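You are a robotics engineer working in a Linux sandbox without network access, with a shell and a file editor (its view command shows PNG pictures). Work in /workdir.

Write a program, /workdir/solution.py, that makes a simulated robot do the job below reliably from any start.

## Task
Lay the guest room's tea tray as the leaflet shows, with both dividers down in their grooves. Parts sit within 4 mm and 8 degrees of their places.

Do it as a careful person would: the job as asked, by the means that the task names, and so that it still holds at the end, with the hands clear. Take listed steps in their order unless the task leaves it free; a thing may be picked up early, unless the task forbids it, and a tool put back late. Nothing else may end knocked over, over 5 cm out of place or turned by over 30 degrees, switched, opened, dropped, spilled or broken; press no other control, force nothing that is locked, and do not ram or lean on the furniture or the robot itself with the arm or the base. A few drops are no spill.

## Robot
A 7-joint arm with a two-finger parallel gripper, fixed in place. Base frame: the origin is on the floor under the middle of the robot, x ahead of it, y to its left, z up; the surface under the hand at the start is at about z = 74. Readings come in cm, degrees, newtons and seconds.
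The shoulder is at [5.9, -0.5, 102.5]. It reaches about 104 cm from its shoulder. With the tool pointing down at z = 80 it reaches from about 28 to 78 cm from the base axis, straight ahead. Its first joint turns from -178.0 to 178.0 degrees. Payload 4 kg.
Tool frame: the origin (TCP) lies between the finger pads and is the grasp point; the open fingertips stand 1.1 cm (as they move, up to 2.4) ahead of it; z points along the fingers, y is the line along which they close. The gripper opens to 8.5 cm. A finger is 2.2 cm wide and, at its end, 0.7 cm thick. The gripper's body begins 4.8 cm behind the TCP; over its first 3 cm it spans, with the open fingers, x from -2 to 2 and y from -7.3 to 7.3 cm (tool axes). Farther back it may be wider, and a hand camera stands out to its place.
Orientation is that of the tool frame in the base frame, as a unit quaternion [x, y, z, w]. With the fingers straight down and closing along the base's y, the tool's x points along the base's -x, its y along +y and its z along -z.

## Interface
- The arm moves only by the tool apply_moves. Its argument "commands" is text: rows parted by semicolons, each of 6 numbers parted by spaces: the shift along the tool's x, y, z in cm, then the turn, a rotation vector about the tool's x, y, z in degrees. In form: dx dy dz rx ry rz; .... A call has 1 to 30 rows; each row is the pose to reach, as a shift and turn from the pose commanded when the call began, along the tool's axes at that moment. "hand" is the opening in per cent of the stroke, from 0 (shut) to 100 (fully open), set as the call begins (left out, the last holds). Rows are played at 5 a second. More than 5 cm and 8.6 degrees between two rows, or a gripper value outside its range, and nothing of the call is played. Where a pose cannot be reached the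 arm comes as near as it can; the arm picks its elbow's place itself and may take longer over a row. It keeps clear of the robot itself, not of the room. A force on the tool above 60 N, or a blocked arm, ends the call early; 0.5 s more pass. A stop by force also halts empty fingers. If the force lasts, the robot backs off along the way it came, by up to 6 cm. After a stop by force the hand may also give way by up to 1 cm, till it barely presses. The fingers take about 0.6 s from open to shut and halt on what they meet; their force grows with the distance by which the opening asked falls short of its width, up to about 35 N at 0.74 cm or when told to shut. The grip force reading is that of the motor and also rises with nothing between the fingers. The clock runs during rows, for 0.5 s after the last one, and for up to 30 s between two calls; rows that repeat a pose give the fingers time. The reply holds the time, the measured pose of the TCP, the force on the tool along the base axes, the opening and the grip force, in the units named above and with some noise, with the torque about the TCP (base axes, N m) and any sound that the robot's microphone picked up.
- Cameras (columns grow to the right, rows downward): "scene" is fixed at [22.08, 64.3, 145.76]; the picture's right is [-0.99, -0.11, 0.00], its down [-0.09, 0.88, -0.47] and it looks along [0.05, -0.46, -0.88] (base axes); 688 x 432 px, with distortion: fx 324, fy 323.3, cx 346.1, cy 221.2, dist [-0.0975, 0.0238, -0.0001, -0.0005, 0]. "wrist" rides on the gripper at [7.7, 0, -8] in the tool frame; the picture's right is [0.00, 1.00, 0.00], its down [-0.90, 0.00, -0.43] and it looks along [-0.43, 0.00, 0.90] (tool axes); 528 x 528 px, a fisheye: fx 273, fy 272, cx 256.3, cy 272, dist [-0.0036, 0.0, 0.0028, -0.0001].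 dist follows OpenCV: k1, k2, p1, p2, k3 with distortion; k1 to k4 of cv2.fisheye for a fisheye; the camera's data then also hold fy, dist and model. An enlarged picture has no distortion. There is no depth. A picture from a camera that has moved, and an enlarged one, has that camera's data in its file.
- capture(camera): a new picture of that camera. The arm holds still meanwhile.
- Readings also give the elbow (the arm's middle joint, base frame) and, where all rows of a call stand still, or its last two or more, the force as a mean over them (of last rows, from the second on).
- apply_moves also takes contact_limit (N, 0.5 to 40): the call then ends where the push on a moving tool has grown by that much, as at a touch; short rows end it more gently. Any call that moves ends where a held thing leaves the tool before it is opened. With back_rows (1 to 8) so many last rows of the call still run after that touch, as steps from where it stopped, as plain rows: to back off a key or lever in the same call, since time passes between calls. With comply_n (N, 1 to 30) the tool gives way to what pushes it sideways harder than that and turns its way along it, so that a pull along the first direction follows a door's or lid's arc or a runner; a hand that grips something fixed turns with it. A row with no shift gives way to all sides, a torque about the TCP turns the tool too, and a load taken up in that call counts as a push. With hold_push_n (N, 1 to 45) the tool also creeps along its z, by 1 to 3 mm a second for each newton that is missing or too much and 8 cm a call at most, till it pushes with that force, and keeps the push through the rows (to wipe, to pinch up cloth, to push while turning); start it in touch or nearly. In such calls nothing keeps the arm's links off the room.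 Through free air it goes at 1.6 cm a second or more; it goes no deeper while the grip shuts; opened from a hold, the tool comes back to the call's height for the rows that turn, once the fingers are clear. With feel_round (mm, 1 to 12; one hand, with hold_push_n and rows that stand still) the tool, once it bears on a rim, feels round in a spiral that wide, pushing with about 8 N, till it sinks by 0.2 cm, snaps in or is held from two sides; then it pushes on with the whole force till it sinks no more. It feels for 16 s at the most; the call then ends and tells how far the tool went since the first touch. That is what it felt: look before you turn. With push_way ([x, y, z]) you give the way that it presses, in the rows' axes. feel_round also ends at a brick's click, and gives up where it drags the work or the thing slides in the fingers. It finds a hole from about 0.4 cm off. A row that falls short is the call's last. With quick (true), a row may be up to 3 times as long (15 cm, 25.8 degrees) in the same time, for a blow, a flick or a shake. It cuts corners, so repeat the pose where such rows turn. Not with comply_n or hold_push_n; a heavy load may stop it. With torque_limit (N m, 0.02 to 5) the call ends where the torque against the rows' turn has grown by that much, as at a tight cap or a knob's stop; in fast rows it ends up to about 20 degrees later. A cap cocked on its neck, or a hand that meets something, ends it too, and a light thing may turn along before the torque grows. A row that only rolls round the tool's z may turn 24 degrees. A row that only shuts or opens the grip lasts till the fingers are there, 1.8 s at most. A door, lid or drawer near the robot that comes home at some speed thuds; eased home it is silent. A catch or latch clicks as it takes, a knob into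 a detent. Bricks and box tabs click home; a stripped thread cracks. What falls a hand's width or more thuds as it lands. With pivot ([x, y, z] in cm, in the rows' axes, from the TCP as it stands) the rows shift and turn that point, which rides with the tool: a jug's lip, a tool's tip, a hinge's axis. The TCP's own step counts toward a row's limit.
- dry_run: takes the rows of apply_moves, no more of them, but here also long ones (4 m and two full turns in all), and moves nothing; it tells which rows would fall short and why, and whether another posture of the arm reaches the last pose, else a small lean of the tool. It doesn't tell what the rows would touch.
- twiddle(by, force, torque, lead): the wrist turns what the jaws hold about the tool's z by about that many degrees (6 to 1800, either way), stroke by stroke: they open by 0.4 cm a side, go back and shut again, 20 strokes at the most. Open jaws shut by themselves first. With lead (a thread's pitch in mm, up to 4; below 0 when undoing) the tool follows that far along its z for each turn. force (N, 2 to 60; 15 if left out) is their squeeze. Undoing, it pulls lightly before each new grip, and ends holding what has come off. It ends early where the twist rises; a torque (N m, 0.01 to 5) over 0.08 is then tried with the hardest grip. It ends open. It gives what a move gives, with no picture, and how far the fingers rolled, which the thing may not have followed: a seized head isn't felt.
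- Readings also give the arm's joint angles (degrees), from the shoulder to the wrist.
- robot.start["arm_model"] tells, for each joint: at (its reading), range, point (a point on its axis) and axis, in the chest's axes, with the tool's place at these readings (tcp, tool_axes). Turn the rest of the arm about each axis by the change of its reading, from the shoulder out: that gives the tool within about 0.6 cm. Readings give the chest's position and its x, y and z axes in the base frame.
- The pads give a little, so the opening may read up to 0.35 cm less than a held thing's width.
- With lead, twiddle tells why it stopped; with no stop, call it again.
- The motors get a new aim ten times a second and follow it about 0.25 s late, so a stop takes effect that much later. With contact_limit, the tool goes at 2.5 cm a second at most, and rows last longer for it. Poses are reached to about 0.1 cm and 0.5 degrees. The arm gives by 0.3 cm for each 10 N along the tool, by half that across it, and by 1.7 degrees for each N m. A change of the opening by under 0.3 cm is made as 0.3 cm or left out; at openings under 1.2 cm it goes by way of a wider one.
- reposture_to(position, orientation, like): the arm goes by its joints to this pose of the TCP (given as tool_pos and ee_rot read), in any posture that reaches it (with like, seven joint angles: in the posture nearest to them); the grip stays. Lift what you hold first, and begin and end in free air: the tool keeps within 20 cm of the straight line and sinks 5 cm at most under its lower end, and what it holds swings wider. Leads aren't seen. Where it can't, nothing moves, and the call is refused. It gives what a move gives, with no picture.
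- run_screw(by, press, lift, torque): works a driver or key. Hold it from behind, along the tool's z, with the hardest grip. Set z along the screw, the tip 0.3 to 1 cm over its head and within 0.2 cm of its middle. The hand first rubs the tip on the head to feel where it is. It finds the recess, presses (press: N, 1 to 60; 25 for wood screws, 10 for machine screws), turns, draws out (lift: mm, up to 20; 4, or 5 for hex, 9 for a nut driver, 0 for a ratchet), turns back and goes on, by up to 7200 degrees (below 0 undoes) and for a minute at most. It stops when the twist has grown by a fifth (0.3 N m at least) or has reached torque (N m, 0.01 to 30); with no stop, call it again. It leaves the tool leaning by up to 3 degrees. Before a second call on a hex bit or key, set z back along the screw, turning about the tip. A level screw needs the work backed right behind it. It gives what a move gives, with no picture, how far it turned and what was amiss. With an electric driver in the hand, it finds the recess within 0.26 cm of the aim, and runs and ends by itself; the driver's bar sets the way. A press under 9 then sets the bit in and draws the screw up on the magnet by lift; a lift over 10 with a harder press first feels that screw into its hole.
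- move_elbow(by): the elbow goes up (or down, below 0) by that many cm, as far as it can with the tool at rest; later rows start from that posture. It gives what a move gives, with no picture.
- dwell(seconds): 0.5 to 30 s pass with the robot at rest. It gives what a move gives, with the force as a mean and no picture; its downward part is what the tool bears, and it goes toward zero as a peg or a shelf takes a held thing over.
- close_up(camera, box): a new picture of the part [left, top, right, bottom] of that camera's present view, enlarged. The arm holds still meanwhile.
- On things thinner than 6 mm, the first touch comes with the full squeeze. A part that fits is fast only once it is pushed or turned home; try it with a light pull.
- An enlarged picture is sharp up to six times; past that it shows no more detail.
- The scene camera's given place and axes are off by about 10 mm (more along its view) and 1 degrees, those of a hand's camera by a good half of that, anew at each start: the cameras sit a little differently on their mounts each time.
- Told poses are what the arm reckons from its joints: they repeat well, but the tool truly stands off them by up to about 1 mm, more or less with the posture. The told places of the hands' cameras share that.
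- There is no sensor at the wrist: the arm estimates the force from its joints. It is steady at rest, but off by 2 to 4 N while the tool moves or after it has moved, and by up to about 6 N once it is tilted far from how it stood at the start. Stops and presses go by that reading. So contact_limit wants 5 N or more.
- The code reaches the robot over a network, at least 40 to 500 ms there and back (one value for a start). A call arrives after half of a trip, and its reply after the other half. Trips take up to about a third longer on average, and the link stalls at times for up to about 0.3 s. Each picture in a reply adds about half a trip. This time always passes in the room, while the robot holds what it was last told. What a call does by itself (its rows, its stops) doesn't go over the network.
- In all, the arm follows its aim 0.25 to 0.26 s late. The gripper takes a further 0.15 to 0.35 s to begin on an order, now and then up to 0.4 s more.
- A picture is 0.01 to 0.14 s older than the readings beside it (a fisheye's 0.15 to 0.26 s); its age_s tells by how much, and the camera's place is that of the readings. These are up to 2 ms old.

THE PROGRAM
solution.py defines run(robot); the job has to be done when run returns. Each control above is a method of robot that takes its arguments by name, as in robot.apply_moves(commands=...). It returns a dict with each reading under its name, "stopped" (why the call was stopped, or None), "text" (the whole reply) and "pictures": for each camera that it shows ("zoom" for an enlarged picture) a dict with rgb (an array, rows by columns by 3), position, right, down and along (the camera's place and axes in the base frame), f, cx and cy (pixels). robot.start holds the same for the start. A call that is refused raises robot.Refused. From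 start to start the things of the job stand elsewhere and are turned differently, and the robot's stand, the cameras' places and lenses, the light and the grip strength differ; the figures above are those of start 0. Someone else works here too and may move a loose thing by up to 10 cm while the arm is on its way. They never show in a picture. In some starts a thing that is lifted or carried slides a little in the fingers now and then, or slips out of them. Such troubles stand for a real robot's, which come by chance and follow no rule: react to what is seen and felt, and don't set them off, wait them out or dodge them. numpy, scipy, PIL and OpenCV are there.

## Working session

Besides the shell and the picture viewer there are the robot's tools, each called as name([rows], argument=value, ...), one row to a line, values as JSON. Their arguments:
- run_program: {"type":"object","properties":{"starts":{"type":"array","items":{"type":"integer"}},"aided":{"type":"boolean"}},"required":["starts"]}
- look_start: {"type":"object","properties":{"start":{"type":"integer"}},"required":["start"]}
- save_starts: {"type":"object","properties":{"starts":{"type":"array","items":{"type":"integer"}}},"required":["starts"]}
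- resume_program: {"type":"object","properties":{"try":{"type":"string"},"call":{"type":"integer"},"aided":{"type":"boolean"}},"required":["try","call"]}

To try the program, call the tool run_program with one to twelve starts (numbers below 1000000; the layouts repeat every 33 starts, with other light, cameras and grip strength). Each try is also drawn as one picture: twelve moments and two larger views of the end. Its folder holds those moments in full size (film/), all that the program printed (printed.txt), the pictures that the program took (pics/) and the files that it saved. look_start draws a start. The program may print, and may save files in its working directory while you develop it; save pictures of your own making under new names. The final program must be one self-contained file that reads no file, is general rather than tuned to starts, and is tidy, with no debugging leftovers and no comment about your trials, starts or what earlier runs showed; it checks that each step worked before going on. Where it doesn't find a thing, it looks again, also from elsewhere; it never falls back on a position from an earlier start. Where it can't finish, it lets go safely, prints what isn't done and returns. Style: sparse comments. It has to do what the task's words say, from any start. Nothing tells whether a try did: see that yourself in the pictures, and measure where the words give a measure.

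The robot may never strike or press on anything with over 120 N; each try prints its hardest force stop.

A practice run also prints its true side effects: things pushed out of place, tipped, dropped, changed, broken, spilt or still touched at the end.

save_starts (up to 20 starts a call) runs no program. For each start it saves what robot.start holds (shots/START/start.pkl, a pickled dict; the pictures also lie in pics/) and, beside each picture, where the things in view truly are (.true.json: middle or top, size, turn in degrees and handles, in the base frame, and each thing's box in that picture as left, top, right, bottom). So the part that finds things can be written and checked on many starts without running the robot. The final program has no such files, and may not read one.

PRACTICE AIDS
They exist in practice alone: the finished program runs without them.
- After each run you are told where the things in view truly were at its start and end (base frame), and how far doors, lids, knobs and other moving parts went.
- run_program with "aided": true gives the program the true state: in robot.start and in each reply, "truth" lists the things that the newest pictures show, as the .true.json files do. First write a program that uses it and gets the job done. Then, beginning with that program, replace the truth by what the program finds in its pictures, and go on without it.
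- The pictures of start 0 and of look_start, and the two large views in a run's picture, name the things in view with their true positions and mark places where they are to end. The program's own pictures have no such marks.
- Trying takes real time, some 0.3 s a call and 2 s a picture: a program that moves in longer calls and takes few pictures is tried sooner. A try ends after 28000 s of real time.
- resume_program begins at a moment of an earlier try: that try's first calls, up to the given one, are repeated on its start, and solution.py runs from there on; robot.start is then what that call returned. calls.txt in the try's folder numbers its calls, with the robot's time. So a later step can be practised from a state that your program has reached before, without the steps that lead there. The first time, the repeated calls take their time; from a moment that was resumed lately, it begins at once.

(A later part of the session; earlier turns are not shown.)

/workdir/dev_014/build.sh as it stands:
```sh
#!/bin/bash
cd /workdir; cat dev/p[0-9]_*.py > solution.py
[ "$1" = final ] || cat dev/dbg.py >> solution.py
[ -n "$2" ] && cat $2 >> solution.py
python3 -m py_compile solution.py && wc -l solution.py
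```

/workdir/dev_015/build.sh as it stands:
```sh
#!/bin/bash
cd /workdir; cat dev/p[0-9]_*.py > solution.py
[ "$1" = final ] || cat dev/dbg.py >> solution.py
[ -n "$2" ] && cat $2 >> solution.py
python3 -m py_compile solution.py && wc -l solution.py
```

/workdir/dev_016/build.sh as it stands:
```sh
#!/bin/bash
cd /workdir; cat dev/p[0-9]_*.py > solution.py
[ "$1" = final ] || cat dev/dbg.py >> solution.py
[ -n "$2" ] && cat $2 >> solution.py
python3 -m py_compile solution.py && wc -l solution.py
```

```bash
cd /workdir; cat dev/p7_*.py; cat dev/dbg.py; cat dev/tc.py; cat dev/x6.py
```

```text
# ---------------------------------------------------------------- the job

# A slot that has had its tries in turn waits till the others are done.
TRIES_IN_TURN, TRIES_A_SLOT, TRIES_IN_ALL = 7, 10, 40


class Hands:
    """Picks parts up and sets them down. While one is held, in_hand is its pose in the tool's frame."""

    def __init__(self, arm, room, planner, eyes):
        self.arm, self.room, self.planner, self.eyes = arm, room, planner, eyes
        self.part = self.grasp = self.in_hand = self.as_taken = self.origin = None

    def hover(self, part, grasp, gap):
        """Looks at the part from just over its grasp. Gives whether that grasp still suits."""
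        arm, before, goal = self.arm, part.pose, part.pose @ grasp.pose
        arm.grip(grasp.opening(gap))
        above = backed(goal, HOVER)
        if arm.follow(self.planner.route(arm.eased(backed(above, 5))) + [above]) or not arm.is_at(above):
            raise self.planner.failure(goal, f'the hand does not get to the {part.shape.name}')
        if not self.eyes.refit(part, self.eyes.look(part.pose[:3, 3], 7)):
            raise self.planner.failure(goal, f'the {part.shape.name} is no longer there')
        shift, angle = offset(part.shape, part.pose, before)
        cost = self.planner.cost_at(part.pose @ grasp.pose, grasp, gap, self.room.floors(), self.room.things(part))
        return shift < .8 and angle < 10 and cost < np.inf

    def pick(self, part, grasp, gap):
        arm, goal = self.arm, part.pose @ grasp.pose
        arm.follow([backed(goal, 4.5)])
        arm.follow([goal], .5, contact_limit=7)
        arrived = arm.is_at(goal)
        for squeeze in (.3, .6):
            if arrived and arm.reading['gripper_force'] < part.shape.force:
                arm.grip(grasp.width - squeeze)
        if not arm.squeezes or abs(arm.opening - grasp.width) > .7:
            arm.grip(grasp.opening(gap))
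            part.lose()
            raise self.planner.failure(goal, f'the {part.shape.name} was not caught')
        self.in_hand = self.as_taken = inv(arm.pose) @ part.pose
        self.in_hand[1, 3] = inv(grasp.pose)[1, 3]
        self.part, self.grasp, self.origin = part, grasp, part.pose
        part.lose()

    def carry(self, poses, pace, **options):
        stopped = self.arm.follow(poses, pace, **options)
        if not self.arm.squeezes:
            part, self.part = self.part, None
            part.lose(apply(self.arm.pose @ self.in_hand, NONE))
            self.arm.grip(self.grasp.opening(TIGHT_GAP))
            raise Trouble(f'the {part.shape.name} slipped out')
        return stopped

    def bring(self, goal):
        """Carries the part to a pose in free air."""
        tool = goal @ inv(self.in_hand)
        route = self.planner.route(tool, apply(self.in_hand, self.part.shape.hull))
        if self.carry(route, 2.3) or not self.arm.is_at(tool):
            raise self.planner.failure(tool, 'the arm stopped short with its load')

    def look_in_hand(self):
        """Measures how the part sits in the fingers. Gives the view.

        It may have swung or slid down, but not sideways; that sets its distance, of which one picture is unsure.
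        """
        shape, tool = self.part.shape, self.arm.pose
        view = self.eyes.look(apply(tool @ self.in_hand, -UP), 7.5)
        hiding, aside = self.room.hiding(tool[:3, 3]), unit(np.cross(tool[:3, 1], UP))
        pads = pose((tip_ahead(self.grasp.width) - 1) * UP)
        between = apply(tool @ pads, grid((-1.1, 0, 1.1), [0], (-1, 0, 1)))
        loose = (.6, .2, .6, 3, 8, 4) if self.grasp.width > 1 else (.05, .05, .2, .4, 1, .4)
        unturned, reaches = np.minimum(loose, (.6, .1, .6, .05, .05, .05)), (.6, .5, .4, .3, .2, .15, .1)

        def fit(start, spreads, skip=0):
            T = fit_pose([view], shape, start, hiding, reaches[skip:], spreads, pose(start[:3, 3], tool[:3, :3]))
            drift = (T @ inv(self.as_taken) @ pads - tool @ pads)[:3, 3] @ aside
            score = edge_support([view], shape, T, hiding)[0] + .03 * (spreads is unturned) - min(abs(drift) / 4, .1)
            return score * (clearance(between, placed(shape.solids, T)) < .3), T, drift

        best = .36, None, None
        for swing, slide in itertools.product((0, 10, -10, 22, -22), (0, .7, 1.4, 2.1, 2.8)):
            fits = [fit(raised(tool @ pads @ pose(R=rot('y', swing)) @ inv(pads) @ self.in_hand, -slide), loose)]
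            fits += [fit(raised(tool @ self.as_taken, -slide), unturned, skip) for skip in (0, 3) if not swing]
            score, T, drift = max(fits, key=lambda fit: fit[0])
            best = max(best, (score - .04 * bool(swing or slide), T, drift), key=lambda fit: fit[0])
            if best[0] > .8:
                break
        _, T, drift = best
        if T is None:
            raise Trouble(f'the {shape.name} cannot be made out in the fingers')
        sight = unit(T[:3, 3] - view.eye)
        back = np.clip(drift * (sight @ aside) / ((sight @ aside) ** 2 + .1), -.4, .4)
        self.in_hand = inv(tool) @ pose(-back * sight) @ T
        return view

    def line_up(self, goal, height, in_tray):
        """Holds the part right over its goal, as the camera sees both. Gives the goal as it was seen."""
        seen = goal
        for _ in range(4):
            view = self.look_in_hand()
            held = self.arm.pose @ self.in_hand
            if in_tray:
                tray = self.eyes.tray_in([view], placed(self.part.shape.solids, held))
                if tray is None:
                    raise Trouble('the tray is not where it was')
                seen = tray @ inv(self.room.tray) @ goal
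            if self.part.shape.is_round:
                seen = seen @ pose(R=rot('z', turn_of(seen[:3, :3].T @ held[:3, :3])[2]))
            shift, angle = offset(self.part.shape, held, raised(seen, height))
            self.carry([raised(seen, height) @ inv(self.in_hand)], .6)
            if shift < .35 and angle < 3:
                break
        return seen

    def lower(self, goal):
        """Lowers the part till it stands or the fingers near a rim. Gives how much of that way was left."""
        tool, shape = goal @ inv(self.in_hand), self.part.shape
        around = near(self.room.floors() + self.room.things(), tool[:3, 3], 7)
        height = min(fall(apply(tool @ inv(self.grasp.pose), self.grasp.tips), shape.sink, around), shape.sink)
        if not self.carry([raised(tool, height + .5)], .35, contact_limit=6):
            self.carry([raised(tool, height - .08)], .12, contact_limit=6)
        return self.arm.pose[2, 3] - tool[2, 3] - height

    def release(self):
        arm, part = self.arm, self.part
        part.pose, self.part = arm.pose @ self.in_hand, None
        arm.grip(self.grasp.opening(part.shape.slack))
        self.withdraw()

    def withdraw(self):
        arm = self.arm
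        arm.follow([backed(arm.pose, 4), arm.eased(backed(arm.pose, 8))], 1.5)

    def put(self, goal, depth, in_tray):
        """Sets the part down at a goal that lies depth below the rim around it. Gives whether it went in."""
        height = SAG + depth + .1
        self.bring(raised(goal, height))
        for aside in (NONE, NONE, ALONG, -ALONG, ACROSS, -ACROSS):
            seen = self.line_up(goal, height, in_tray)
            if self.lower(seen @ pose(.2 * aside)) < .55 or not in_tray:
                self.release()
                return True
            self.carry([raised(seen, height) @ inv(self.in_hand)], 1)
        return False

    def let_go(self):
        """Ends whatever the hand was doing: a held part is set down where it came from."""
        if self.part is None:
            return self.withdraw()
        shape, goal = self.part.shape, self.origin
        swung = goal @ inv(self.as_taken) @ self.in_hand
        if offset(shape, swung, goal)[1] > 12:
            goal = resting(shape, swung[:3, :3], swung[:3, 3], apply(goal, shape.hull)[:, 2].min())
        with contextlib.suppress(Trouble):
            return self.put(goal, shape.rise - SAG, False)
        if self.part is not None:
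            self.arm.follow([raised(self.arm.pose, -15)], .25, contact_limit=6)
            self.release()


class Job:
    def __init__(self, robot):
        self.arm, self.room = Arm(robot), Room()
        self.planner = Planner(self.arm, self.room)
        self.eyes = Eyes(self.arm, self.room, self.planner)
        self.hands = Hands(self.arm, self.room, self.planner, self.eyes)

    def part_for(self, slot):
        """A loose part that is in the way on the tray, or else the one that makes for the shortest ways."""
        room = self.room
        parts = room.loose(slot.shape)
        slots = [slot] + [s for s in room.missing() if s.shape is slot.shape and s is not slot]
        if not parts:
            raise Trouble(f'no {slot.shape.name} was found')
        return min(itertools.permutations(parts), key=lambda order: (not room.on_tray(order[0]), sum(
            norm(p.pose[:3, 3] - room.goal(s)[:3, 3]) ** .9 for p, s in zip(order, slots))))[0]

    def next_move(self, part, slot):
        """The part goes to its slot, or else to where it can be taken better, or else a neighbour makes way.

        Gives the part to take, its transfer, and whether that ends in the slot.
        """
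        plan = self.planner.into(part, part.pose, slot)
        if plan.grasp is not None:
            return part, plan, True
        for other in self.room.loose_near(part):
            plan = self.planner.stopover(other, next(s for s in [slot] + SLOTS if s.shape is other.shape))
            if plan.grasp is not None:
                return other, plan, False
        part.lose()
        raise Trouble(f'the {part.shape.name} cannot be taken where it lies')

    def lay(self, slot):
        eyes, hands = self.eyes, self.hands
        eyes.find_lost(slot.shape)
        part = self.part_for(slot)
        if slot.holds(inv(self.room.tray) @ part.pose):
            eyes.inspect(part, slot)
            if part.slot is slot or part.pose is None:
                return
        eyes.check_around(part)
        if part.shape is CUP and part.pose[2, 2] < .5:
            eyes.tell_ends(part)
        for _ in range(3):
            taken, plan, direct = self.next_move(part, slot)
            if hands.hover(taken, plan.grasp, plan.gap):
                break
        else:
            raise Trouble(f'the pictures disagree on the {taken.shape.name}')
        hands.pick(taken, plan.grasp, plan.gap)
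        if not hands.put(plan.goal, slot.depth if direct else 0, direct):
            hands.let_go()
            eyes.review()
            raise Trouble(f'the {taken.shape.name} does not go down')
        if direct:
            eyes.inspect(part, slot)

    def do(self):
        self.eyes.set_up()
        tries, reviewed = collections.Counter(), False
        while sum(tries.values()) < TRIES_IN_ALL:
            slots = [slot for slot in self.room.missing() if tries[slot] < TRIES_A_SLOT]
            slot = min(slots, key=lambda slot: tries[slot] // TRIES_IN_TURN, default=None)
            if slot is None and reviewed:
                break
            tries[slot] += 1
            try:
                self.lay(slot) if slot else self.eyes.review()
                reviewed = slot is None
            except Trouble as trouble:
                print(f'{slot.name if slot else "last look"}: {trouble}')
                self.hands.let_go()


def run(robot):
    job = Job(robot)
    try:
        job.do()
    except Trouble as trouble:
        print(trouble)
    missing = job.room.missing()
    print('Not done: ' + ', '.join(slot.name for slot in missing) if missing else 'The tray is laid.')


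import pickle as _pk, time as _tm, traceback as _tb
_run = run
_CAP = 1500
class _Over(BaseException): pass
class _Rec:
    def __init__(s, robot):
        s.r = robot; s.start = robot.start; s.Refused = robot.Refused; s.log = [('start', {}, robot.start)]
    def __getattr__(s, name):
        def f(**kw):
            if _state['job'] and _state['job'].arm.reading['time'] > _CAP: raise _Over()
            r = getattr(s.r, name)(**kw)
            q = dict(r); q['pictures'] = {k: dict(p, rgb=cv2.imencode('.png', p['rgb'], [cv2.IMWRITE_PNG_COMPRESSION, 1])[1]) for k, p in r['pictures'].items()}
            s.log.append((name, kw, q))
            if r.get('stopped'): _p('   STOP', r['stopped'][:60], r.get('ft_force'), r.get('gripper_force'), r.get('opening'))
            if 'heard' in r.get('text', ''): _p('   SOUND', [l for l in r['text'].split(chr(10)) if 'heard' in l])
            return r
        return f
_state = {'job': None, 'rec': None, 'lines': []}
def _p(*a):
    j = _state['job']
    _state['lines'].append('%3d %5.0f ' % (len(_state['rec'].log) - 1, j.arm.reading['time'] if j else 0) + ' '.join(str(x) for x in a))
def _f(T, ref=None):
    if T is None: return None
    if ref is not None: T = inv(ref) @ T
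    return '[%.2f %.2f %.2f | %.1f %.1f %.1f]' % (*T[:3, 3], *Rotation.from_matrix(T[:3, :3]).as_euler('xyz', degrees=True))
def _wrap(cls, name, after):
    old = getattr(cls, name)
    def new(self, *a, **k):
        t = _tm.process_time(); r = old(self, *a, **k); after(self, r, _tm.process_time() - t, *a); return r
    setattr(cls, name, new)
_es = edge_support
def edge_support(views, shape, T, solids=()):
    r = _es(views, shape, T, solids); _state.setdefault('all', {})[T.tobytes()] = _state[shape.name] = '%.2f/%d' % r; _state['last'] = _state['last ' + shape.name] = (views, shape, T, solids); return r
def _sup(T): return None if T is None else _state['all'].get(T.tobytes())
_wrap(Job, '__init__', lambda s, r, t, *a: _state.update(job=s))
_wrap(Eyes, 'set_up', lambda s, r, t: _p('setup', _f(s.room.tray), 'mount', _f(s.arm.mount), 'board', _f(s.room.board, s.room.tray), 'rack', _f(s.room.rack, s.room.tray)))
_wrap(Eyes, 'find_leaflet', lambda s, r, t: _p('leaflet', len(s.room.leaflet), _f(s.room.leaflet[0], s.room.board), _state['leaflet']))
_wrap(Eyes, 'search', lambda s, r, t, sh, *a: _p(' search', sh.name, _f(r, s.room.tray), r is not None and '%.2f %.2f' % (_es(a[0], sh, r, s.room.hiding(r[:3, 3]))[0], colour_support(a[0], sh, r, s.room.hiding(r[:3, 3]))), '%.1fs' % t))
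_wrap(Eyes, 'refit', lambda s, r, t, p, v, k=None: (k is None or not r) and _p(' refit', p.shape.name, _f(p.pose, s.room.tray), _state[p.shape.name]))
_wrap(Eyes, 'tray_in', lambda s, r, t, *a: _state.update(traymsg='tray %s %s' % (_f(r, s.room.tray), _state['tray'])) or (r is None and _p(_state['traymsg'])))
_wrap(Eyes, 'inspect', lambda s, r, t, p, sl: _p(' INSPECT', sl.name, 'OK' if p.slot else 'BAD', _f(p.pose, s.room.goal(sl)), _sup(p.pose) or _state[p.shape.name], _state['traymsg']))
def _plan(s, r, t, p, *a):
    if r[1] is None: return _p(' plan none %.1fs' % t)
    A, B = p.pose @ r[1].pose, r[3] @ r[1].pose
    _p(' plan', p.shape.name, 'cost %.0f/%.0f w %.1f gap %.2f' % (r[0], r[1].cost, r[1].width, r[2]), 'lean %.0f %.0f twist %.0f %.0f' % (angle_between(A[:3, 2], -UP), angle_between(B[:3, 2], -UP), s.arm.twist(A), s.arm.twist(B)), 'to', _f(r[3], s.room.tray), '%.1fs' % t)
_wrap(Planner, 'into', lambda s, r, t, p, st, sl: st is p.pose and _plan(s, r, t, p))
_wrap(Planner, 'stopover', _plan)
_wrap(Hands, 'pick', lambda s, r, t, *a: _p(' picked open', s.arm.opening, 'force', s.arm.reading['gripper_force'], 'inhand', _f(s.grasp.pose @ s.in_hand)))
_wrap(Hands, 'look_in_hand', lambda s, r, t: _p(' inhand', _f(s.grasp.pose @ s.in_hand), '%.2f' % _es([r], s.part.shape, s.arm.pose @ s.in_hand, s.room.hiding(s.arm.pose[:3, 3]))[0], 'F', s.arm.reading['gripper_force'], '%.1fs' % t))
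_wrap(Eyes, 'search', lambda s, r, t, sh, *a: _state.setdefault('found', []).append((len(_state['rec'].log) - 1, sh.name, r)))
_wrap(Hands, 'line_up', lambda s, r, t, g, h, i: _p(' lined', _f(s.arm.pose @ s.in_hand, raised(r, h)), _state.get('traymsg')))
_wrap(Hands, 'lower', lambda s, r, t, g, *a: _p(' lowered %.2f' % r, _f(s.arm.pose @ s.in_hand, g), s.arm.reading['ft_force']))
_wrap(Eyes, 'review', lambda s, r, t: _p('review', _state['traymsg']))
_print = print
def print(*a): _p('***', *a)
def run(robot):
    rec = _state['rec'] = _Rec(robot); _state['lines'].clear()
    try: _run(rec)
    except _Over: _p('*** time cap')
    except Exception: _p(_tb.format_exc())
    if type(robot).__name__ != 'Replay':
        _pk.dump(rec.log, open('log.pkl', 'wb')); open('trace.txt', 'w').write('\n'.join(_state['lines']) + '\n')
        _print('\n'.join(l for l in _state['lines'] if '***' in l or 'Traceback' in l or 'BAD' in l)[-700:])
_ut = Arm.untangle
def _untangle(self):
    q = self.reading['joint angles']; was = self.fell_short or q[5] < 0 or q[1] < -15; _ut(self)
    if was: _p(' UNTANGLE', q, self.reading['joint angles'])
Arm.untangle = _untangle
import sys,glob,time; sys.path.insert(0,'/workdir/dev')
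from offline import *
def load(f):
    d=pickle.load(open(f,'rb'))
    class R: start=d['start']
    j=Job(R); r=j.room; r.tray,r.board,r.rack=d['tray'],d['board'],d['rack']
    for p,(n,T,s) in zip(r.parts,d['parts']): p.pose=T; p.slot=next((x for x in SLOTS if x.name==s),None)
    vs=[]
    for w in d['views']:
        v=View.__new__(View); v.image=cv2.imdecode(w['png'],1).astype(np.float32); v.told=v.pose=w['pose']; v.f=w['f']; v.centre=w['centre']; v.white=w['white']; v.blurs={}
        v.hand=[Solid(a[:3,3],2*b,c,a[:3,:3]) for a,b,c in w['hand']]; vs.append(v)
    return d,j,vs,next(p.shape for p in r.parts if p.shape.name==d['name'])
def crop(v,items,at,solids=(),half=9,size=320):
    im=overlay(v,items,solids); c=v.project(at); h=half*v.scale(at)
    M=np.array([[size/2/h,0,size/2-c[0]*size/2/h],[0,size/2/h,size/2-c[1]*size/2/h]]); return cv2.warpAffine(im,M,(size,size))
if __name__=='__main__':
    ims,labs=[],[]
    for f in sorted(sum([glob.glob(f'/workdir/dev/cases/*{a}*') for a in sys.argv[2:] or ['']],[])):
        d,j,vs,sh=load(f); e=j.eyes; r=j.room; t=time.time()
        T=e.search(sh,vs,d['left'][:3,3],d['radius']); t=time.time()-t
        msg=''
        if T is not None:
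            H=r.hiding(T[:3,3]); msg='e %.2f c %.2f'%(edge_support(vs,sh,T,H)[0],colour_support(vs,sh,T,H))
            if d['found'] is not None: msg+=' was off %.1f %.0f'%offset(sh,T,d['found'])
        print(f.split('/')[-1][:-4],sh.name,fmt(T,r.tray),msg,'%.0fs'%t,flush=True)
        for v in vs[::2]: ims.append(crop(v,[(sh,T)] if T is not None else [],T[:3,3] if T is not None else d['centre']+3*UP,r.hiding(T[:3,3]) if T is not None else (),size=240)); labs.append(f.split('/')[-1][:-4])
    sheet(ims,8,sys.argv[1],None,labs)


_CAP = 1500
_missing = Room.missing
Room.missing = lambda self: [s for s in _missing(self) if s.shape is CUP]
_next = Job.next_move
def _lying(self, part, slot):
    part.tipping = False
    if part.shape is CUP and not getattr(part, 'tipped', False):
        rng = np.random.default_rng(int(abs(self.room.tray[0, 3] * 1e4)) + SLOTS.index(slot))
        if not hasattr(part, 'goals'):
            spots = self.room.free_spots(self.arm.shoulder, part)
            part.goals = [resting(CUP, rot('z', rng.uniform(0, 360)) @ CUP.rests[rng.integers(1, 3)][0], spots[rng.integers(len(spots))], TOP) for _ in range(30)]
        for G in part.goals:
            plan = self.planner.transfer(part, part.pose, [G])
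            if plan.grasp is not None:
                _p('*** tipping', _f(G, self.room.tray)); part.tipping = True
                return part, plan, False
    return _next(self, part, slot)
Job.next_move = _lying
_release = Hands.release
def _rel(self):
    part = self.part; _release(self)
    if getattr(part, 'tipping', False):
        part.tipped = True; part.tipping = False; part.lose()
Hands.release = _rel
_wrap(Eyes, 'tell_ends', lambda s, r, t, p: _p(' ENDS', _f(p.pose, s.room.tray)))
```

```bash
cd /workdir; bash dev/build.sh dev; ls dev/cases | wc -l; (timeout 3000 python3 dev/tc.py /tmp/cases.png > /tmp/cases.txt 2>&1 &); sleep 100; cat /tmp/cases.txt
```

```text
1934 solution.py
22
009_start7_026 divider [-21.70 8.66 2.16 | 104.2 86.1 -165.6] e 0.72 c 1.00 was off 0.1 1 1s
010_start2_141 milk pot [18.32 -6.76 1.25 | 0.0 0.0 45.1] e 0.93 c 0.88 was off 0.0 0 1s
010_start6_239 cup [30.77 7.98 3.82 | -4.9 23.1 -149.6] e 0.89 c 0.99 was off 0.1 1 19s
010_start7_065 tea carton [29.51 -3.57 4.39 | 0.0 0.0 92.0] e 0.91 c 0.81 was off 0.0 0 1s
013_start0_029 divider [-14.81 7.26 1.70 | 28.9 90.0 -150.3] e 0.95 c 0.51 was off 0.0 0 2s
013_start0_126 sugar carton [16.20 2.89 3.01 | 162.1 73.9 180.0] e 0.93 c 0.98 was off 0.0 0 6s
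013_start0_212 milk pot [12.40 5.73 1.99 | -1.6 0.9 0.0] e 0.94 c 0.84 was off 0.0 1 0s
013_start11_067 tea carton [3.47 18.42 2.37 | 105.8 -0.9 -0.7] e 0.92 c 0.86 was off 0.0 0 9s
013_start11_170 coffee carton [-23.04 -6.46 4.39 | -0.0 0.0 -170.8] e 0.94 c 0.93 was off 0.0 0 1s
013_start11_246 milk pot [17.70 -0.46 1.69 | 0.0 80.0 -4.4] e 0.90 c 0.89 was off 0.0 0 2s
013_start14_029 divider [-2.56 5.62 5.81 | -34.8 -2.0 -179.4] e 0.95 c 0.75 was off 0.0 0 7s
013_start14_086 tea carton [14.56 2.02 3.80 | 90.0 0.0 52.8] e 0.87 c 0.80 was off 0.0 0 15s
013_start14_257 cup [-18.15 -3.01 3.69 | 36.3 26.5 -132.0] e 0.91 c 0.92 was off 0.9 102 20s
013_start1_048 divider [1.39 5.83 5.69 | 39.8 -2.2 -1.9] e 0.95 c 0.70 was off 0.0 0 7s
013_start1_105 coffee carton [-0.27 5.87 6.40 | 0.0 0.0 -2.0] e 0.91 c 0.77 was off 21.5 90 0s
013_start1_206 milk pot [-16.38 8.32 1.70 | -0.0 80.0 -180.0] e 0.91 c 0.77 was off 0.0 0 3s
013_start3_067 tea carton [21.99 0.13 1.71 | 112.7 90.0 113.2] e 0.90 c 0.88 was off 0.0 0 3s
```

```bash
sleep 70; tail -6 /tmp/cases.txt; ls -la /tmp/cases.png
```

```text
013_start3_067 tea carton [21.99 0.13 1.71 | 112.7 90.0 113.2] e 0.90 c 0.88 was off 0.0 0 3s
013_start3_142 coffee carton [-6.40 4.68 15.21 | 0.0 0.2 7.5] e 0.88 c 0.71 32s
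013_start3_400 cup [-13.38 -7.48 4.71 | -0.0 -0.0 -137.5] e 0.90 c 0.92 was off 0.0 0 5s
013_start7_048 divider [-10.87 7.08 1.70 | -9.1 90.0 171.2] e 0.94 c 0.56 was off 0.0 0 2s
013_start7_086 tea carton [-6.71 -6.25 3.20 | 157.3 90.0 168.9] e 0.91 c 0.84 was off 0.0 0 5s
013_start7_239 biscuit carton [-14.21 -4.22 2.44 | 0.5 -0.8 83.0] e 0.94 c 0.86 was off 0.0 1 1s
-rw-r--r-- 1 agent agent 3258905 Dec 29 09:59 /tmp/cases.png
```

View /tmp/cases.png

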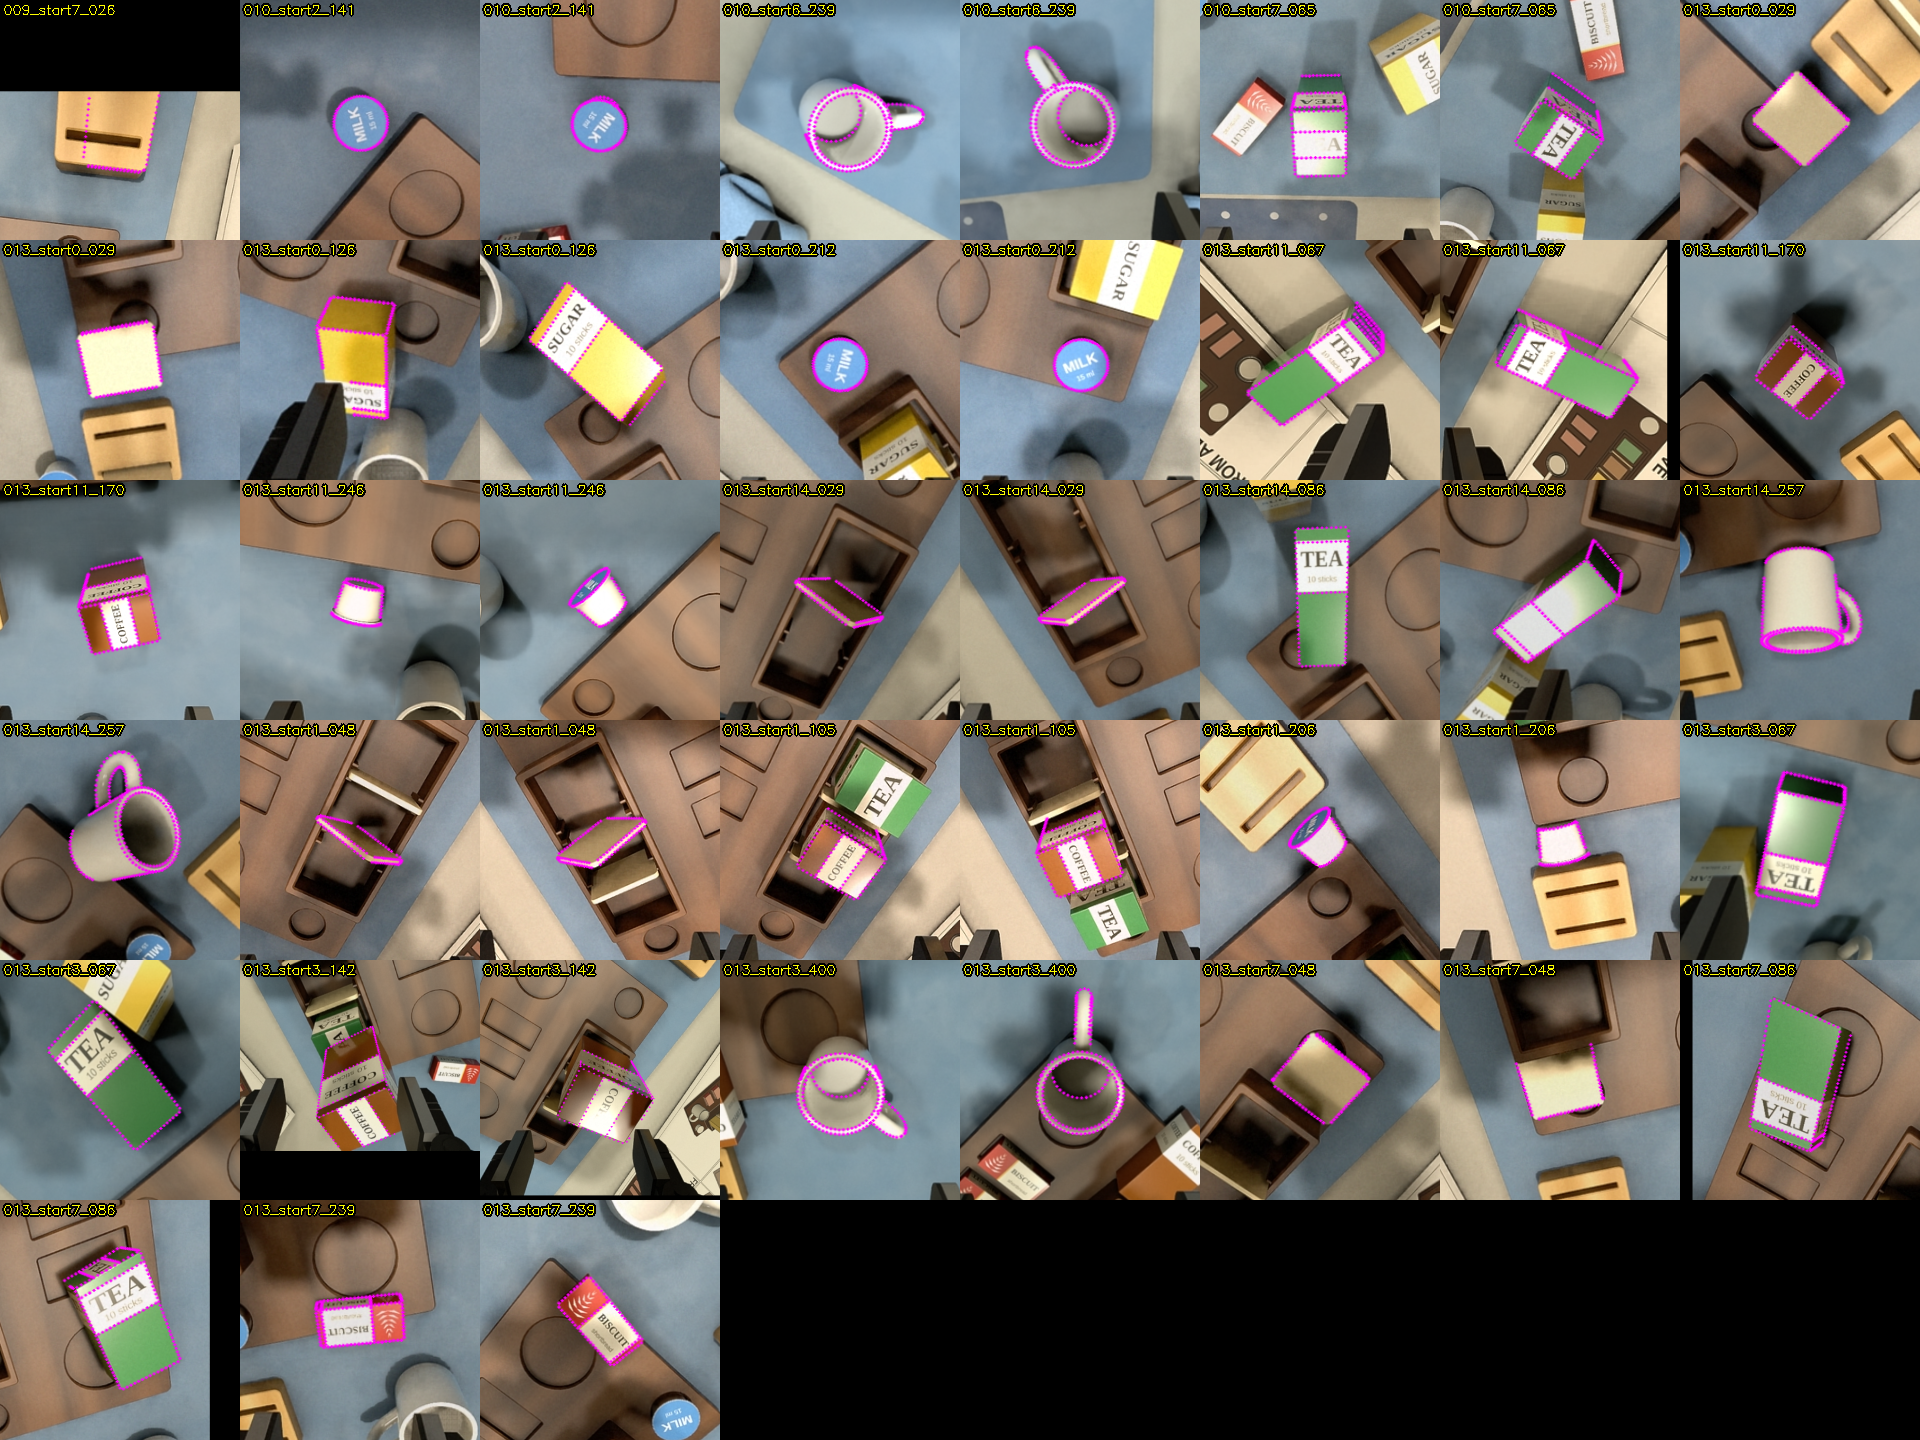

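run_program(starts=[70,117,112,88,66,67,69,110,113,106])

```text
start 70: the program ran to its end; ended at 470 s after 244 calls; force stops 0; side effects: none; picture: runs/020_start70/film.png
truly, at the start (base frame, cm): divider middle [32.7, 50.1, 78.0], turned -45.0 degrees; small cup middle [38.0, 8.3, 78.1], turned 102.0 degrees; milk pot middle [6.8, 46.9, 75.7], turned -151.0 degrees; biscuit carton middle [16.1, 38.0, 75.8], turned 54.0 degrees; divider middle [35.2, 47.5, 78.0], turned -45.0 degrees; small cup middle [72.7, 13.9, 78.1], turned 40.0 degrees; milk pot middle [50.5, 0.7, 76.2], turned 157.0 degrees; biscuit carton middle [57.9, -3.9, 75.8], turned -127.0 degrees; tea stick carton middle [62.6, 3.1, 79.3], turned 28.0 degrees; coffee stick carton middle [26.2, 39.2, 79.3], turned 107.0 degrees; sugar stick carton middle [56.9, 9.5, 79.3], turned -39.0 degrees; blue work board middle [42.8, 25.8, 75.4], turned -45.0 degrees; tea tray middle [44.5, 27.6, 77.4], turned -45.0 degrees; tea tray leaflet middle [59.7, 53.2, 87.3], turned -39.0 degrees
truly, at the end (base frame, cm): divider middle [50.6, 29.9, 79.4], turned -45.0 degrees; small cup middle [32.9, 32.5, 79.2], turned 135.0 degrees; milk pot middle [39.9, 40.4, 77.0], turned -177.0 degrees; biscuit carton middle [39.4, 25.8, 76.8], turned 45.0 degrees; divider middle [46.9, 33.6, 79.4], turned -45.0 degrees; small cup middle [49.4, 15.9, 79.2], turned -45.0 degrees; milk pot middle [57.4, 22.9, 77.0], turned 172.0 degrees; biscuit carton middle [42.8, 22.3, 76.8], turned -135.0 degrees; tea stick carton middle [45.0, 35.4, 81.3], turned 135.0 degrees; coffee stick carton middle [48.6, 31.7, 81.3], turned 135.0 degrees; sugar stick carton middle [52.3, 27.9, 81.3], turned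 -45.0 degrees; tea tray middle [44.5, 27.6, 77.4], turned -45.0 degrees; blue work board middle [42.8, 25.8, 75.4], turned -45.0 degrees; tea tray leaflet middle [59.7, 53.2, 87.3], turned -39.0 degrees; towel middle [87.7, 18.0, 76.4], its own corners [[92.1, 28.1, 74.3], [97.0, 17.9, 74.3], [89.3, 5.6, 76.9], [81.5, 26.0, 74.5]], 24% lying open
244   470 *** The tray is laid.

start 117: the program ran to its end; ended at 534 s after 250 calls; force stops 0; side effects: none; picture: runs/020_start117/film.png
truly, at the start (base frame, cm): divider middle [39.7, 64.2, 78.0], turned -45.0 degrees; small cup middle [45.5, 26.2, 78.1], turned -46.0 degrees; milk pot middle [11.9, 58.8, 75.7], turned 17.0 degrees; biscuit carton middle [30.5, 40.4, 75.8], turned 1.0 degrees; divider middle [42.3, 61.7, 78.0], turned -45.0 degrees; small cup middle [79.9, 27.3, 78.1], turned -28.0 degrees; milk pot middle [58.1, 14.3, 76.2], turned 124.0 degrees; biscuit carton middle [66.0, 8.5, 75.8], turned 42.0 degrees; tea stick carton middle [71.0, 13.0, 79.3], turned -119.0 degrees; coffee stick carton middle [49.6, 62.5, 79.3], turned -126.0 degrees; sugar stick carton middle [67.4, 24.3, 79.3], turned -110.0 degrees
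truly, at the end (base frame, cm): divider middle [57.5, 44.0, 79.4], turned -44.0 degrees; small cup middle [40.1, 46.6, 79.2], turned 135.0 degrees; milk pot middle [47.0, 54.6, 77.0], turned -13.0 degrees; biscuit carton middle [46.4, 39.8, 76.8], turned 46.0 degrees; divider middle [53.9, 47.7, 79.4], turned -45.0 degrees; small cup middle [56.5, 30.1, 79.2], turned -45.0 degrees; milk pot middle [64.5, 37.0, 77.0], turned 136.0 degrees; biscuit carton middle [49.9, 36.5, 76.8], turned 44.0 degrees; tea stick carton middle [52.1, 49.5, 81.3], turned -45.0 degrees; coffee stick carton middle [55.7, 45.8, 81.3], turned 135.0 degrees; sugar stick carton middle [59.4, 42.2, 81.3], turned -45.0 degrees; tea tray middle [51.6, 41.7, 77.4], turned -45.0 degrees; blue work board middle [49.9, 40.0, 75.4], turned -45.0 degrees; tea tray leaflet middle [66.7, 68.4, 87.3], turned -40.0 degrees; towel middle [94.8, 32.1, 76.4], its own corners [[99.2, 42.3, 74.3], [104.1, 32.1, 74.3], [96.3, 19.8, 76.9], [88.6, 40.1, 74.5]], 24% lying open
141   305 *** right milk pot: the milk pot is no longer there
250   534 *** The tray is laid.

start 112: the program ran to its end; ended at 509 s after 235 calls; force stops 0; side effects: none; picture: runs/020_start112/film.png
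truly, at the start (base frame, cm): divider middle [39.7, 57.1, 78.0], turned -45.0 degrees; small cup middle [24.3, 44.3, 78.1], turned 32.0 degrees; milk pot middle [22.8, 57.4, 76.2], turned 126.0 degrees; biscuit carton middle [15.2, 54.4, 75.6], turned -96.0 degrees; divider middle [42.3, 54.6, 78.0], turned -45.0 degrees; small cup middle [77.5, 19.8, 78.1], turned -87.0 degrees; milk pot middle [56.9, 10.3, 76.2], turned -45.0 degrees; biscuit carton middle [61.9, 2.5, 75.8], turned -102.0 degrees; tea stick carton middle [70.7, 4.7, 79.3], turned 15.0 degrees; coffee stick carton middle [33.7, 51.8, 79.3], turned -136.0 degrees; sugar stick carton middle [64.0, 16.6, 79.3], turned -39.0 degrees; tea tray middle [51.6, 34.6, 77.4], turned -45.0 degrees; blue work board middle [49.9, 32.9, 75.4], turned -45.0 degrees
truly, at the end (base frame, cm): divider middle [57.5, 36.8, 79.4], turned -45.0 degrees; small cup middle [40.0, 39.5, 79.2], turned 134.0 degrees; milk pot middle [47.0, 47.5, 77.0], turned 101.0 degrees; biscuit carton middle [46.5, 32.8, 76.8], turned -135.0 degrees; divider middle [54.0, 40.7, 79.4], turned -45.0 degrees; small cup middle [56.5, 23.0, 79.2], turned -45.0 degrees; milk pot middle [64.5, 29.9, 77.0], turned -28.0 degrees; biscuit carton middle [49.8, 29.4, 76.8], turned -135.0 degrees; tea stick carton middle [52.1, 42.5, 81.3], turned 135.0 degrees; coffee stick carton middle [55.8, 38.7, 81.3], turned 135.0 degrees; sugar stick carton middle [59.5, 35.1, 81.3], turned -45.0 degrees; tea tray middle [51.6, 34.6, 77.4], turned -45.0 degrees; blue work board middle [49.9, 32.9, 75.4], turned -45.0 degrees; tea tray leaflet middle [71.8, 59.6, 87.3], turned -47.0 degrees; towel middle [94.8, 25.0, 76.4], its own corners [[99.2, 35.2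, 74.3], [104.1, 25.0, 74.3], [96.3, 12.7, 76.9], [88.6, 33.0, 74.5]], 24% lying open
235   507 *** The tray is laid.

start 88: the simulator could not run this start; take another

start 66: the program ran to its end; ended at 556 s after 251 calls; force stops 0; side effects: none; picture: runs/020_start66/film.png
truly, at the start (base frame, cm): divider middle [25.6, 57.1, 78.0], turned -45.0 degrees; small cup middle [16.9, 47.0, 78.1], turned 130.0 degrees; milk pot middle [30.0, 62.4, 76.2], turned -114.0 degrees; biscuit carton middle [18.1, 63.8, 75.8], turned 60.0 degrees; divider middle [28.1, 54.6, 78.0], turned -45.0 degrees; small cup middle [60.5, 22.0, 78.1], turned -75.0 degrees; milk pot middle [43.9, 8.4, 76.2], turned 64.0 degrees; biscuit carton middle [52.0, 4.0, 75.8], turned 94.0 degrees; tea stick carton middle [57.2, 9.1, 79.3], turned 23.0 degrees; coffee stick carton middle [12.2, 57.5, 79.3], turned -50.0 degrees; sugar stick carton middle [54.2, 16.5, 79.3], turned 57.0 degrees; tea tray middle [37.5, 34.6, 77.4], turned -45.0 degrees; blue work board middle [35.7, 32.9, 75.4], turned -45.0 degrees; tea tray leaflet middle [60.0, 55.2, 87.3], turned -41.0 degrees
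truly, at the end (base frame, cm): divider middle [43.5, 36.9, 79.4], turned -45.0 degrees; small cup middle [25.9, 39.5, 79.2], turned 136.0 degrees; milk pot middle [32.8, 47.6, 77.0], turned -99.0 degrees; biscuit carton middle [32.3, 32.9, 76.8], turned 46.0 degrees; divider middle [39.7, 40.6, 79.4], turned -45.0 degrees; small cup middle [42.4, 23.1, 79.2], turned -45.0 degrees; milk pot middle [50.3, 30.0, 77.0], turned 80.0 degrees; biscuit carton middle [35.7, 29.4, 76.8], turned 45.0 degrees; tea stick carton middle [37.9, 42.4, 81.3], turned 135.0 degrees; coffee stick carton middle [41.5, 38.8, 81.3], turned -45.0 degrees; sugar stick carton middle [45.2, 35.1, 81.3], turned 135.0 degrees; tea tray middle [37.5, 34.6, 77.4], turned -45.0 degrees; blue work board middle [35.7, 32.9, 75.4], turned -45.0 degrees; tea tray leaflet middle [60.0, 55.2, 87.3], turned -41.0 degrees; towel middle [80.6, 25.0, 76.4], its own corners [[85.0, 35.2, 74.3], [90.0, 25.0, 74.3], [82.2, 12.7, 76.9], [74.5, 33.0, 74.5]], 24% lying open
162   358 *** left biscuit carton: the biscuit carton was not caught
251   555 *** The tray is laid.

start 67: the program ran to its end; ended at 472 s after 249 calls; force stops 0; side effects: none; picture: runs/020_start67/film.png
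truly, at the start (base frame, cm): divider middle [29.1, 60.7, 78.0], turned -45.0 degrees; small cup middle [21.3, 53.1, 78.1], turned -58.0 degrees; milk pot middle [36.8, 61.9, 76.2], turned -37.0 degrees; biscuit carton middle [24.8, 28.4, 75.8], turned 176.0 degrees; divider middle [31.7, 58.1, 78.0], turned -45.0 degrees; small cup middle [64.1, 25.6, 78.1], turned -75.0 degrees; milk pot middle [45.6, 10.5, 76.2], turned -37.0 degrees; biscuit carton middle [54.9, 5.2, 75.8], turned -170.0 degrees; tea stick carton middle [60.6, 12.1, 79.3], turned 69.0 degrees; coffee stick carton middle [11.2, 46.7, 79.3], turned 84.0 degrees; sugar stick carton middle [66.9, 14.6, 79.3], turned -37.0 degrees; blue work board middle [39.2, 36.4, 75.4], turned -45.0 degrees
truly, at the end (base frame, cm): divider middle [47.0, 40.5, 79.4], turned -45.0 degrees; small cup middle [29.5, 43.1, 79.2], turned 135.0 degrees; milk pot middle [36.3, 51.1, 77.0], turned -62.0 degrees; biscuit carton middle [35.8, 36.5, 76.8], turned -135.0 degrees; divider middle [43.4, 44.2, 79.4], turned -45.0 degrees; small cup middle [45.8, 26.4, 79.2], turned -45.0 degrees; milk pot middle [54.0, 33.5, 77.0], turned -24.0 degrees; biscuit carton middle [39.2, 33.0, 76.8], turned -135.0 degrees; tea stick carton middle [41.4, 46.0, 81.3], turned 135.0 degrees; coffee stick carton middle [45.1, 42.4, 81.3], turned 135.0 degrees; sugar stick carton middle [48.8, 38.6, 81.3], turned -45.0 degrees; tea tray middle [41.0, 38.2, 77.4], turned -45.0 degrees; blue work board middle [39.2, 36.4, 75.4], turned -45.0 degrees; tea tray leaflet middle [62.0, 61.5, 87.3], turned -49.0 degrees; towel middle [84.2, 28.6, 76.4], its own corners [[88.5, 38.7, 74.3], [93.5, 28.6, 74.3], [85.7, 16.3, 76.9], [78.0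, 36.6, 74.5]], 24% lying open
197   363 *** left cup: the cup is no longer there
249   471 *** The tray is laid.

start 69: the program ran to its end; ended at 641 s after 273 calls; force stops 0; side effects: none; picture: runs/020_start69/film.png
truly, at the start (base frame, cm): divider middle [29.1, 60.7, 78.0], turned -45.0 degrees; small cup middle [14.0, 43.0, 78.1], turned -45.0 degrees; milk pot middle [17.8, 68.4, 76.2], turned -31.0 degrees; biscuit carton middle [23.5, 47.9, 75.8], turned 17.0 degrees; divider middle [31.7, 58.1, 78.0], turned -45.0 degrees; small cup middle [68.6, 18.8, 78.1], turned 113.0 degrees; milk pot middle [46.3, 13.8, 76.2], turned -45.0 degrees; biscuit carton middle [50.1, 8.2, 75.8], turned 7.0 degrees; tea stick carton middle [62.6, 12.1, 79.3], turned 84.0 degrees; coffee stick carton middle [16.4, 61.0, 79.3], turned 67.0 degrees; sugar stick carton middle [55.9, 17.3, 79.3], turned -119.0 degrees; tea tray middle [41.0, 38.2, 77.4], turned -45.0 degrees; blue work board middle [39.2, 36.4, 75.4], turned -45.0 degrees; tea tray leaflet middle [63.8, 60.6, 87.3], turned -37.0 degrees
truly, at the end (base frame, cm): divider middle [47.0, 40.5, 79.4], turned -45.0 degrees; small cup middle [29.4, 43.1, 79.2], turned 134.0 degrees; milk pot middle [36.3, 51.0, 77.0], turned -56.0 degrees; biscuit carton middle [35.7, 36.3, 76.8], turned 45.0 degrees; divider middle [43.3, 44.1, 79.4], turned -44.0 degrees; small cup middle [45.9, 26.6, 79.2], turned -45.0 degrees; milk pot middle [53.9, 33.6, 77.0], turned -28.0 degrees; biscuit carton middle [39.2, 33.0, 76.8], turned 45.0 degrees; tea stick carton middle [41.4, 45.9, 81.3], turned 135.0 degrees; coffee stick carton middle [45.1, 42.3, 81.3], turned -45.0 degrees; sugar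 stick carton middle [48.8, 38.6, 81.3], turned -45.0 degrees; tea tray middle [41.0, 38.2, 77.4], turned -45.0 degrees; blue work board middle [39.2, 36.4, 75.4], turned -45.0 degrees; tea tray leaflet middle [63.8, 60.6, 87.3], turned -37.0 degrees; towel middle [84.2, 28.6, 76.4], its own corners [[88.5, 38.7, 74.3], [93.5, 28.6, 74.3], [85.7, 16.3, 76.9], [78.0, 36.6, 74.5]], 24% lying open
221   495 *** right cup: the cup slipped out
273   640 *** The tray is laid.

start 110: the program ran to its end; ended at 498 s after 242 calls; force stops 0; side effects: none; picture: runs/020_start110/film.png
truly, at the start (base frame, cm): divider middle [32.7, 57.1, 78.0], turned -45.0 degrees; small cup middle [34.4, 21.9, 78.1], turned -45.0 degrees; milk pot middle [15.5, 60.0, 76.2], turned -3.0 degrees; biscuit carton middle [24.3, 31.3, 75.8], turned 137.0 degrees; divider middle [35.2, 54.6, 78.0], turned -45.0 degrees; small cup middle [68.8, 21.6, 78.1], turned 13.0 degrees; milk pot middle [51.3, 10.3, 76.2], turned 134.0 degrees; biscuit carton middle [62.9, 4.2, 75.8], turned 14.0 degrees; tea stick carton middle [66.5, 10.8, 79.3], turned 52.0 degrees; coffee stick carton middle [12.5, 49.7, 79.3], turned -32.0 degrees; sugar stick carton middle [60.7, 16.2, 79.3], turned -154.0 degrees; tea tray middle [44.5, 34.6, 77.4], turned -45.0 degrees; blue work board middle [42.8, 32.9, 75.4], turned -45.0 degrees
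truly, at the end (base frame, cm): divider middle [50.5, 36.9, 79.4], turned -45.0 degrees; small cup middle [32.9, 39.5, 79.2], turned 135.0 degrees; milk pot middle [39.9, 47.5, 77.0], turned -28.0 degrees; biscuit carton middle [39.4, 32.9, 76.8], turned 44.0 degrees; divider middle [46.8, 40.5, 79.4], turned -45.0 degrees; small cup middle [49.4, 23.0, 79.2], turned -45.0 degrees; milk pot middle [57.4, 30.1, 77.0], turned 152.0 degrees; biscuit carton middle [42.7, 29.4, 76.8], turned 45.0 degrees; tea stick carton middle [45.0, 42.5, 81.3], turned 135.0 degrees; coffee stick carton middle [48.7, 38.8, 81.3], turned -45.0 degrees; sugar stick carton middle [52.4, 35.1, 81.3], turned -45.0 degrees; tea tray middle [44.5, 34.6, 77.4], turned -45.0 degrees; blue work board middle [42.8, 32.9, 75.4], turned -45.0 degrees; tea tray leaflet middle [66.7, 57.9, 87.3], turned -47.0 degrees; towel middle [87.7, 25.0, 76.4], its own corners [[92.1, 35.2, 74.3], [97.0, 25.0, 74.3], [89.3, 12.7, 76.9], [81.5, 33.0, 74.5]], 24% lying open
242   497 *** The tray is laid.

start 113: the program ran to its end; ended at 458 s after 248 calls; force stops 0; side effects: none; picture: runs/020_start113/film.png
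truly, at the start (base frame, cm): divider middle [32.7, 57.1, 78.0], turned -45.0 degrees; small cup middle [26.5, 52.5, 78.1], turned -53.0 degrees; milk pot middle [24.3, 29.3, 76.2], turned -41.0 degrees; biscuit carton middle [33.0, 23.7, 75.8], turned -24.0 degrees; divider middle [35.2, 54.6, 78.0], turned -45.0 degrees; small cup middle [69.6, 22.0, 78.1], turned 46.0 degrees; milk pot middle [56.1, 10.7, 76.2], turned 47.0 degrees; biscuit carton middle [51.3, 6.5, 75.8], turned 103.0 degrees; tea stick carton middle [75.8, 17.5, 79.3], turned 166.0 degrees; coffee stick carton middle [23.2, 66.9, 79.3], turned 122.0 degrees; sugar stick carton middle [60.0, 18.2, 79.3], turned -162.0 degrees; tea tray middle [44.5, 34.6, 77.4], turned -45.0 degrees; blue work board middle [42.8, 32.9, 75.4], turned -45.0 degrees
truly, at the end (base frame, cm): divider middle [50.5, 37.0, 79.4], turned -46.0 degrees; small cup middle [32.9, 39.5, 79.2], turned 135.0 degrees; milk pot middle [39.9, 47.5, 77.0], turned -43.0 degrees; biscuit carton middle [39.4, 32.9, 76.8], turned 45.0 degrees; divider middle [46.8, 40.6, 79.4], turned -45.0 degrees; small cup middle [49.4, 23.0, 79.2], turned -45.0 degrees; milk pot middle [57.4, 29.9, 77.0], turned 42.0 degrees; biscuit carton middle [42.7, 29.5, 76.8], turned 45.0 degrees; tea stick carton middle [45.1, 42.5, 81.3], turned 135.0 degrees; coffee stick carton middle [48.6, 38.8, 81.3], turned 135.0 degrees; sugar stick carton middle [52.3, 35.0, 81.3], turned 135.0 degrees; tea tray middle [44.6, 34.7, 77.4], turned -45.0 degrees; blue work board middle [42.8, 32.9, 75.4], turned -45.0 degrees; tea tray leaflet middle [67.9, 55.7, 87.3], turned -53.0 degrees; towel middle [87.7, 25.0, 76.4], its own corners [[92.1, 35.2,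 74.3], [97.0, 25.0, 74.3], [89.3, 12.7, 76.9], [81.5, 33.0, 74.5]], 24% lying open
248   458 *** The tray is laid.

start 106: the simulator could not run this start; take another
```

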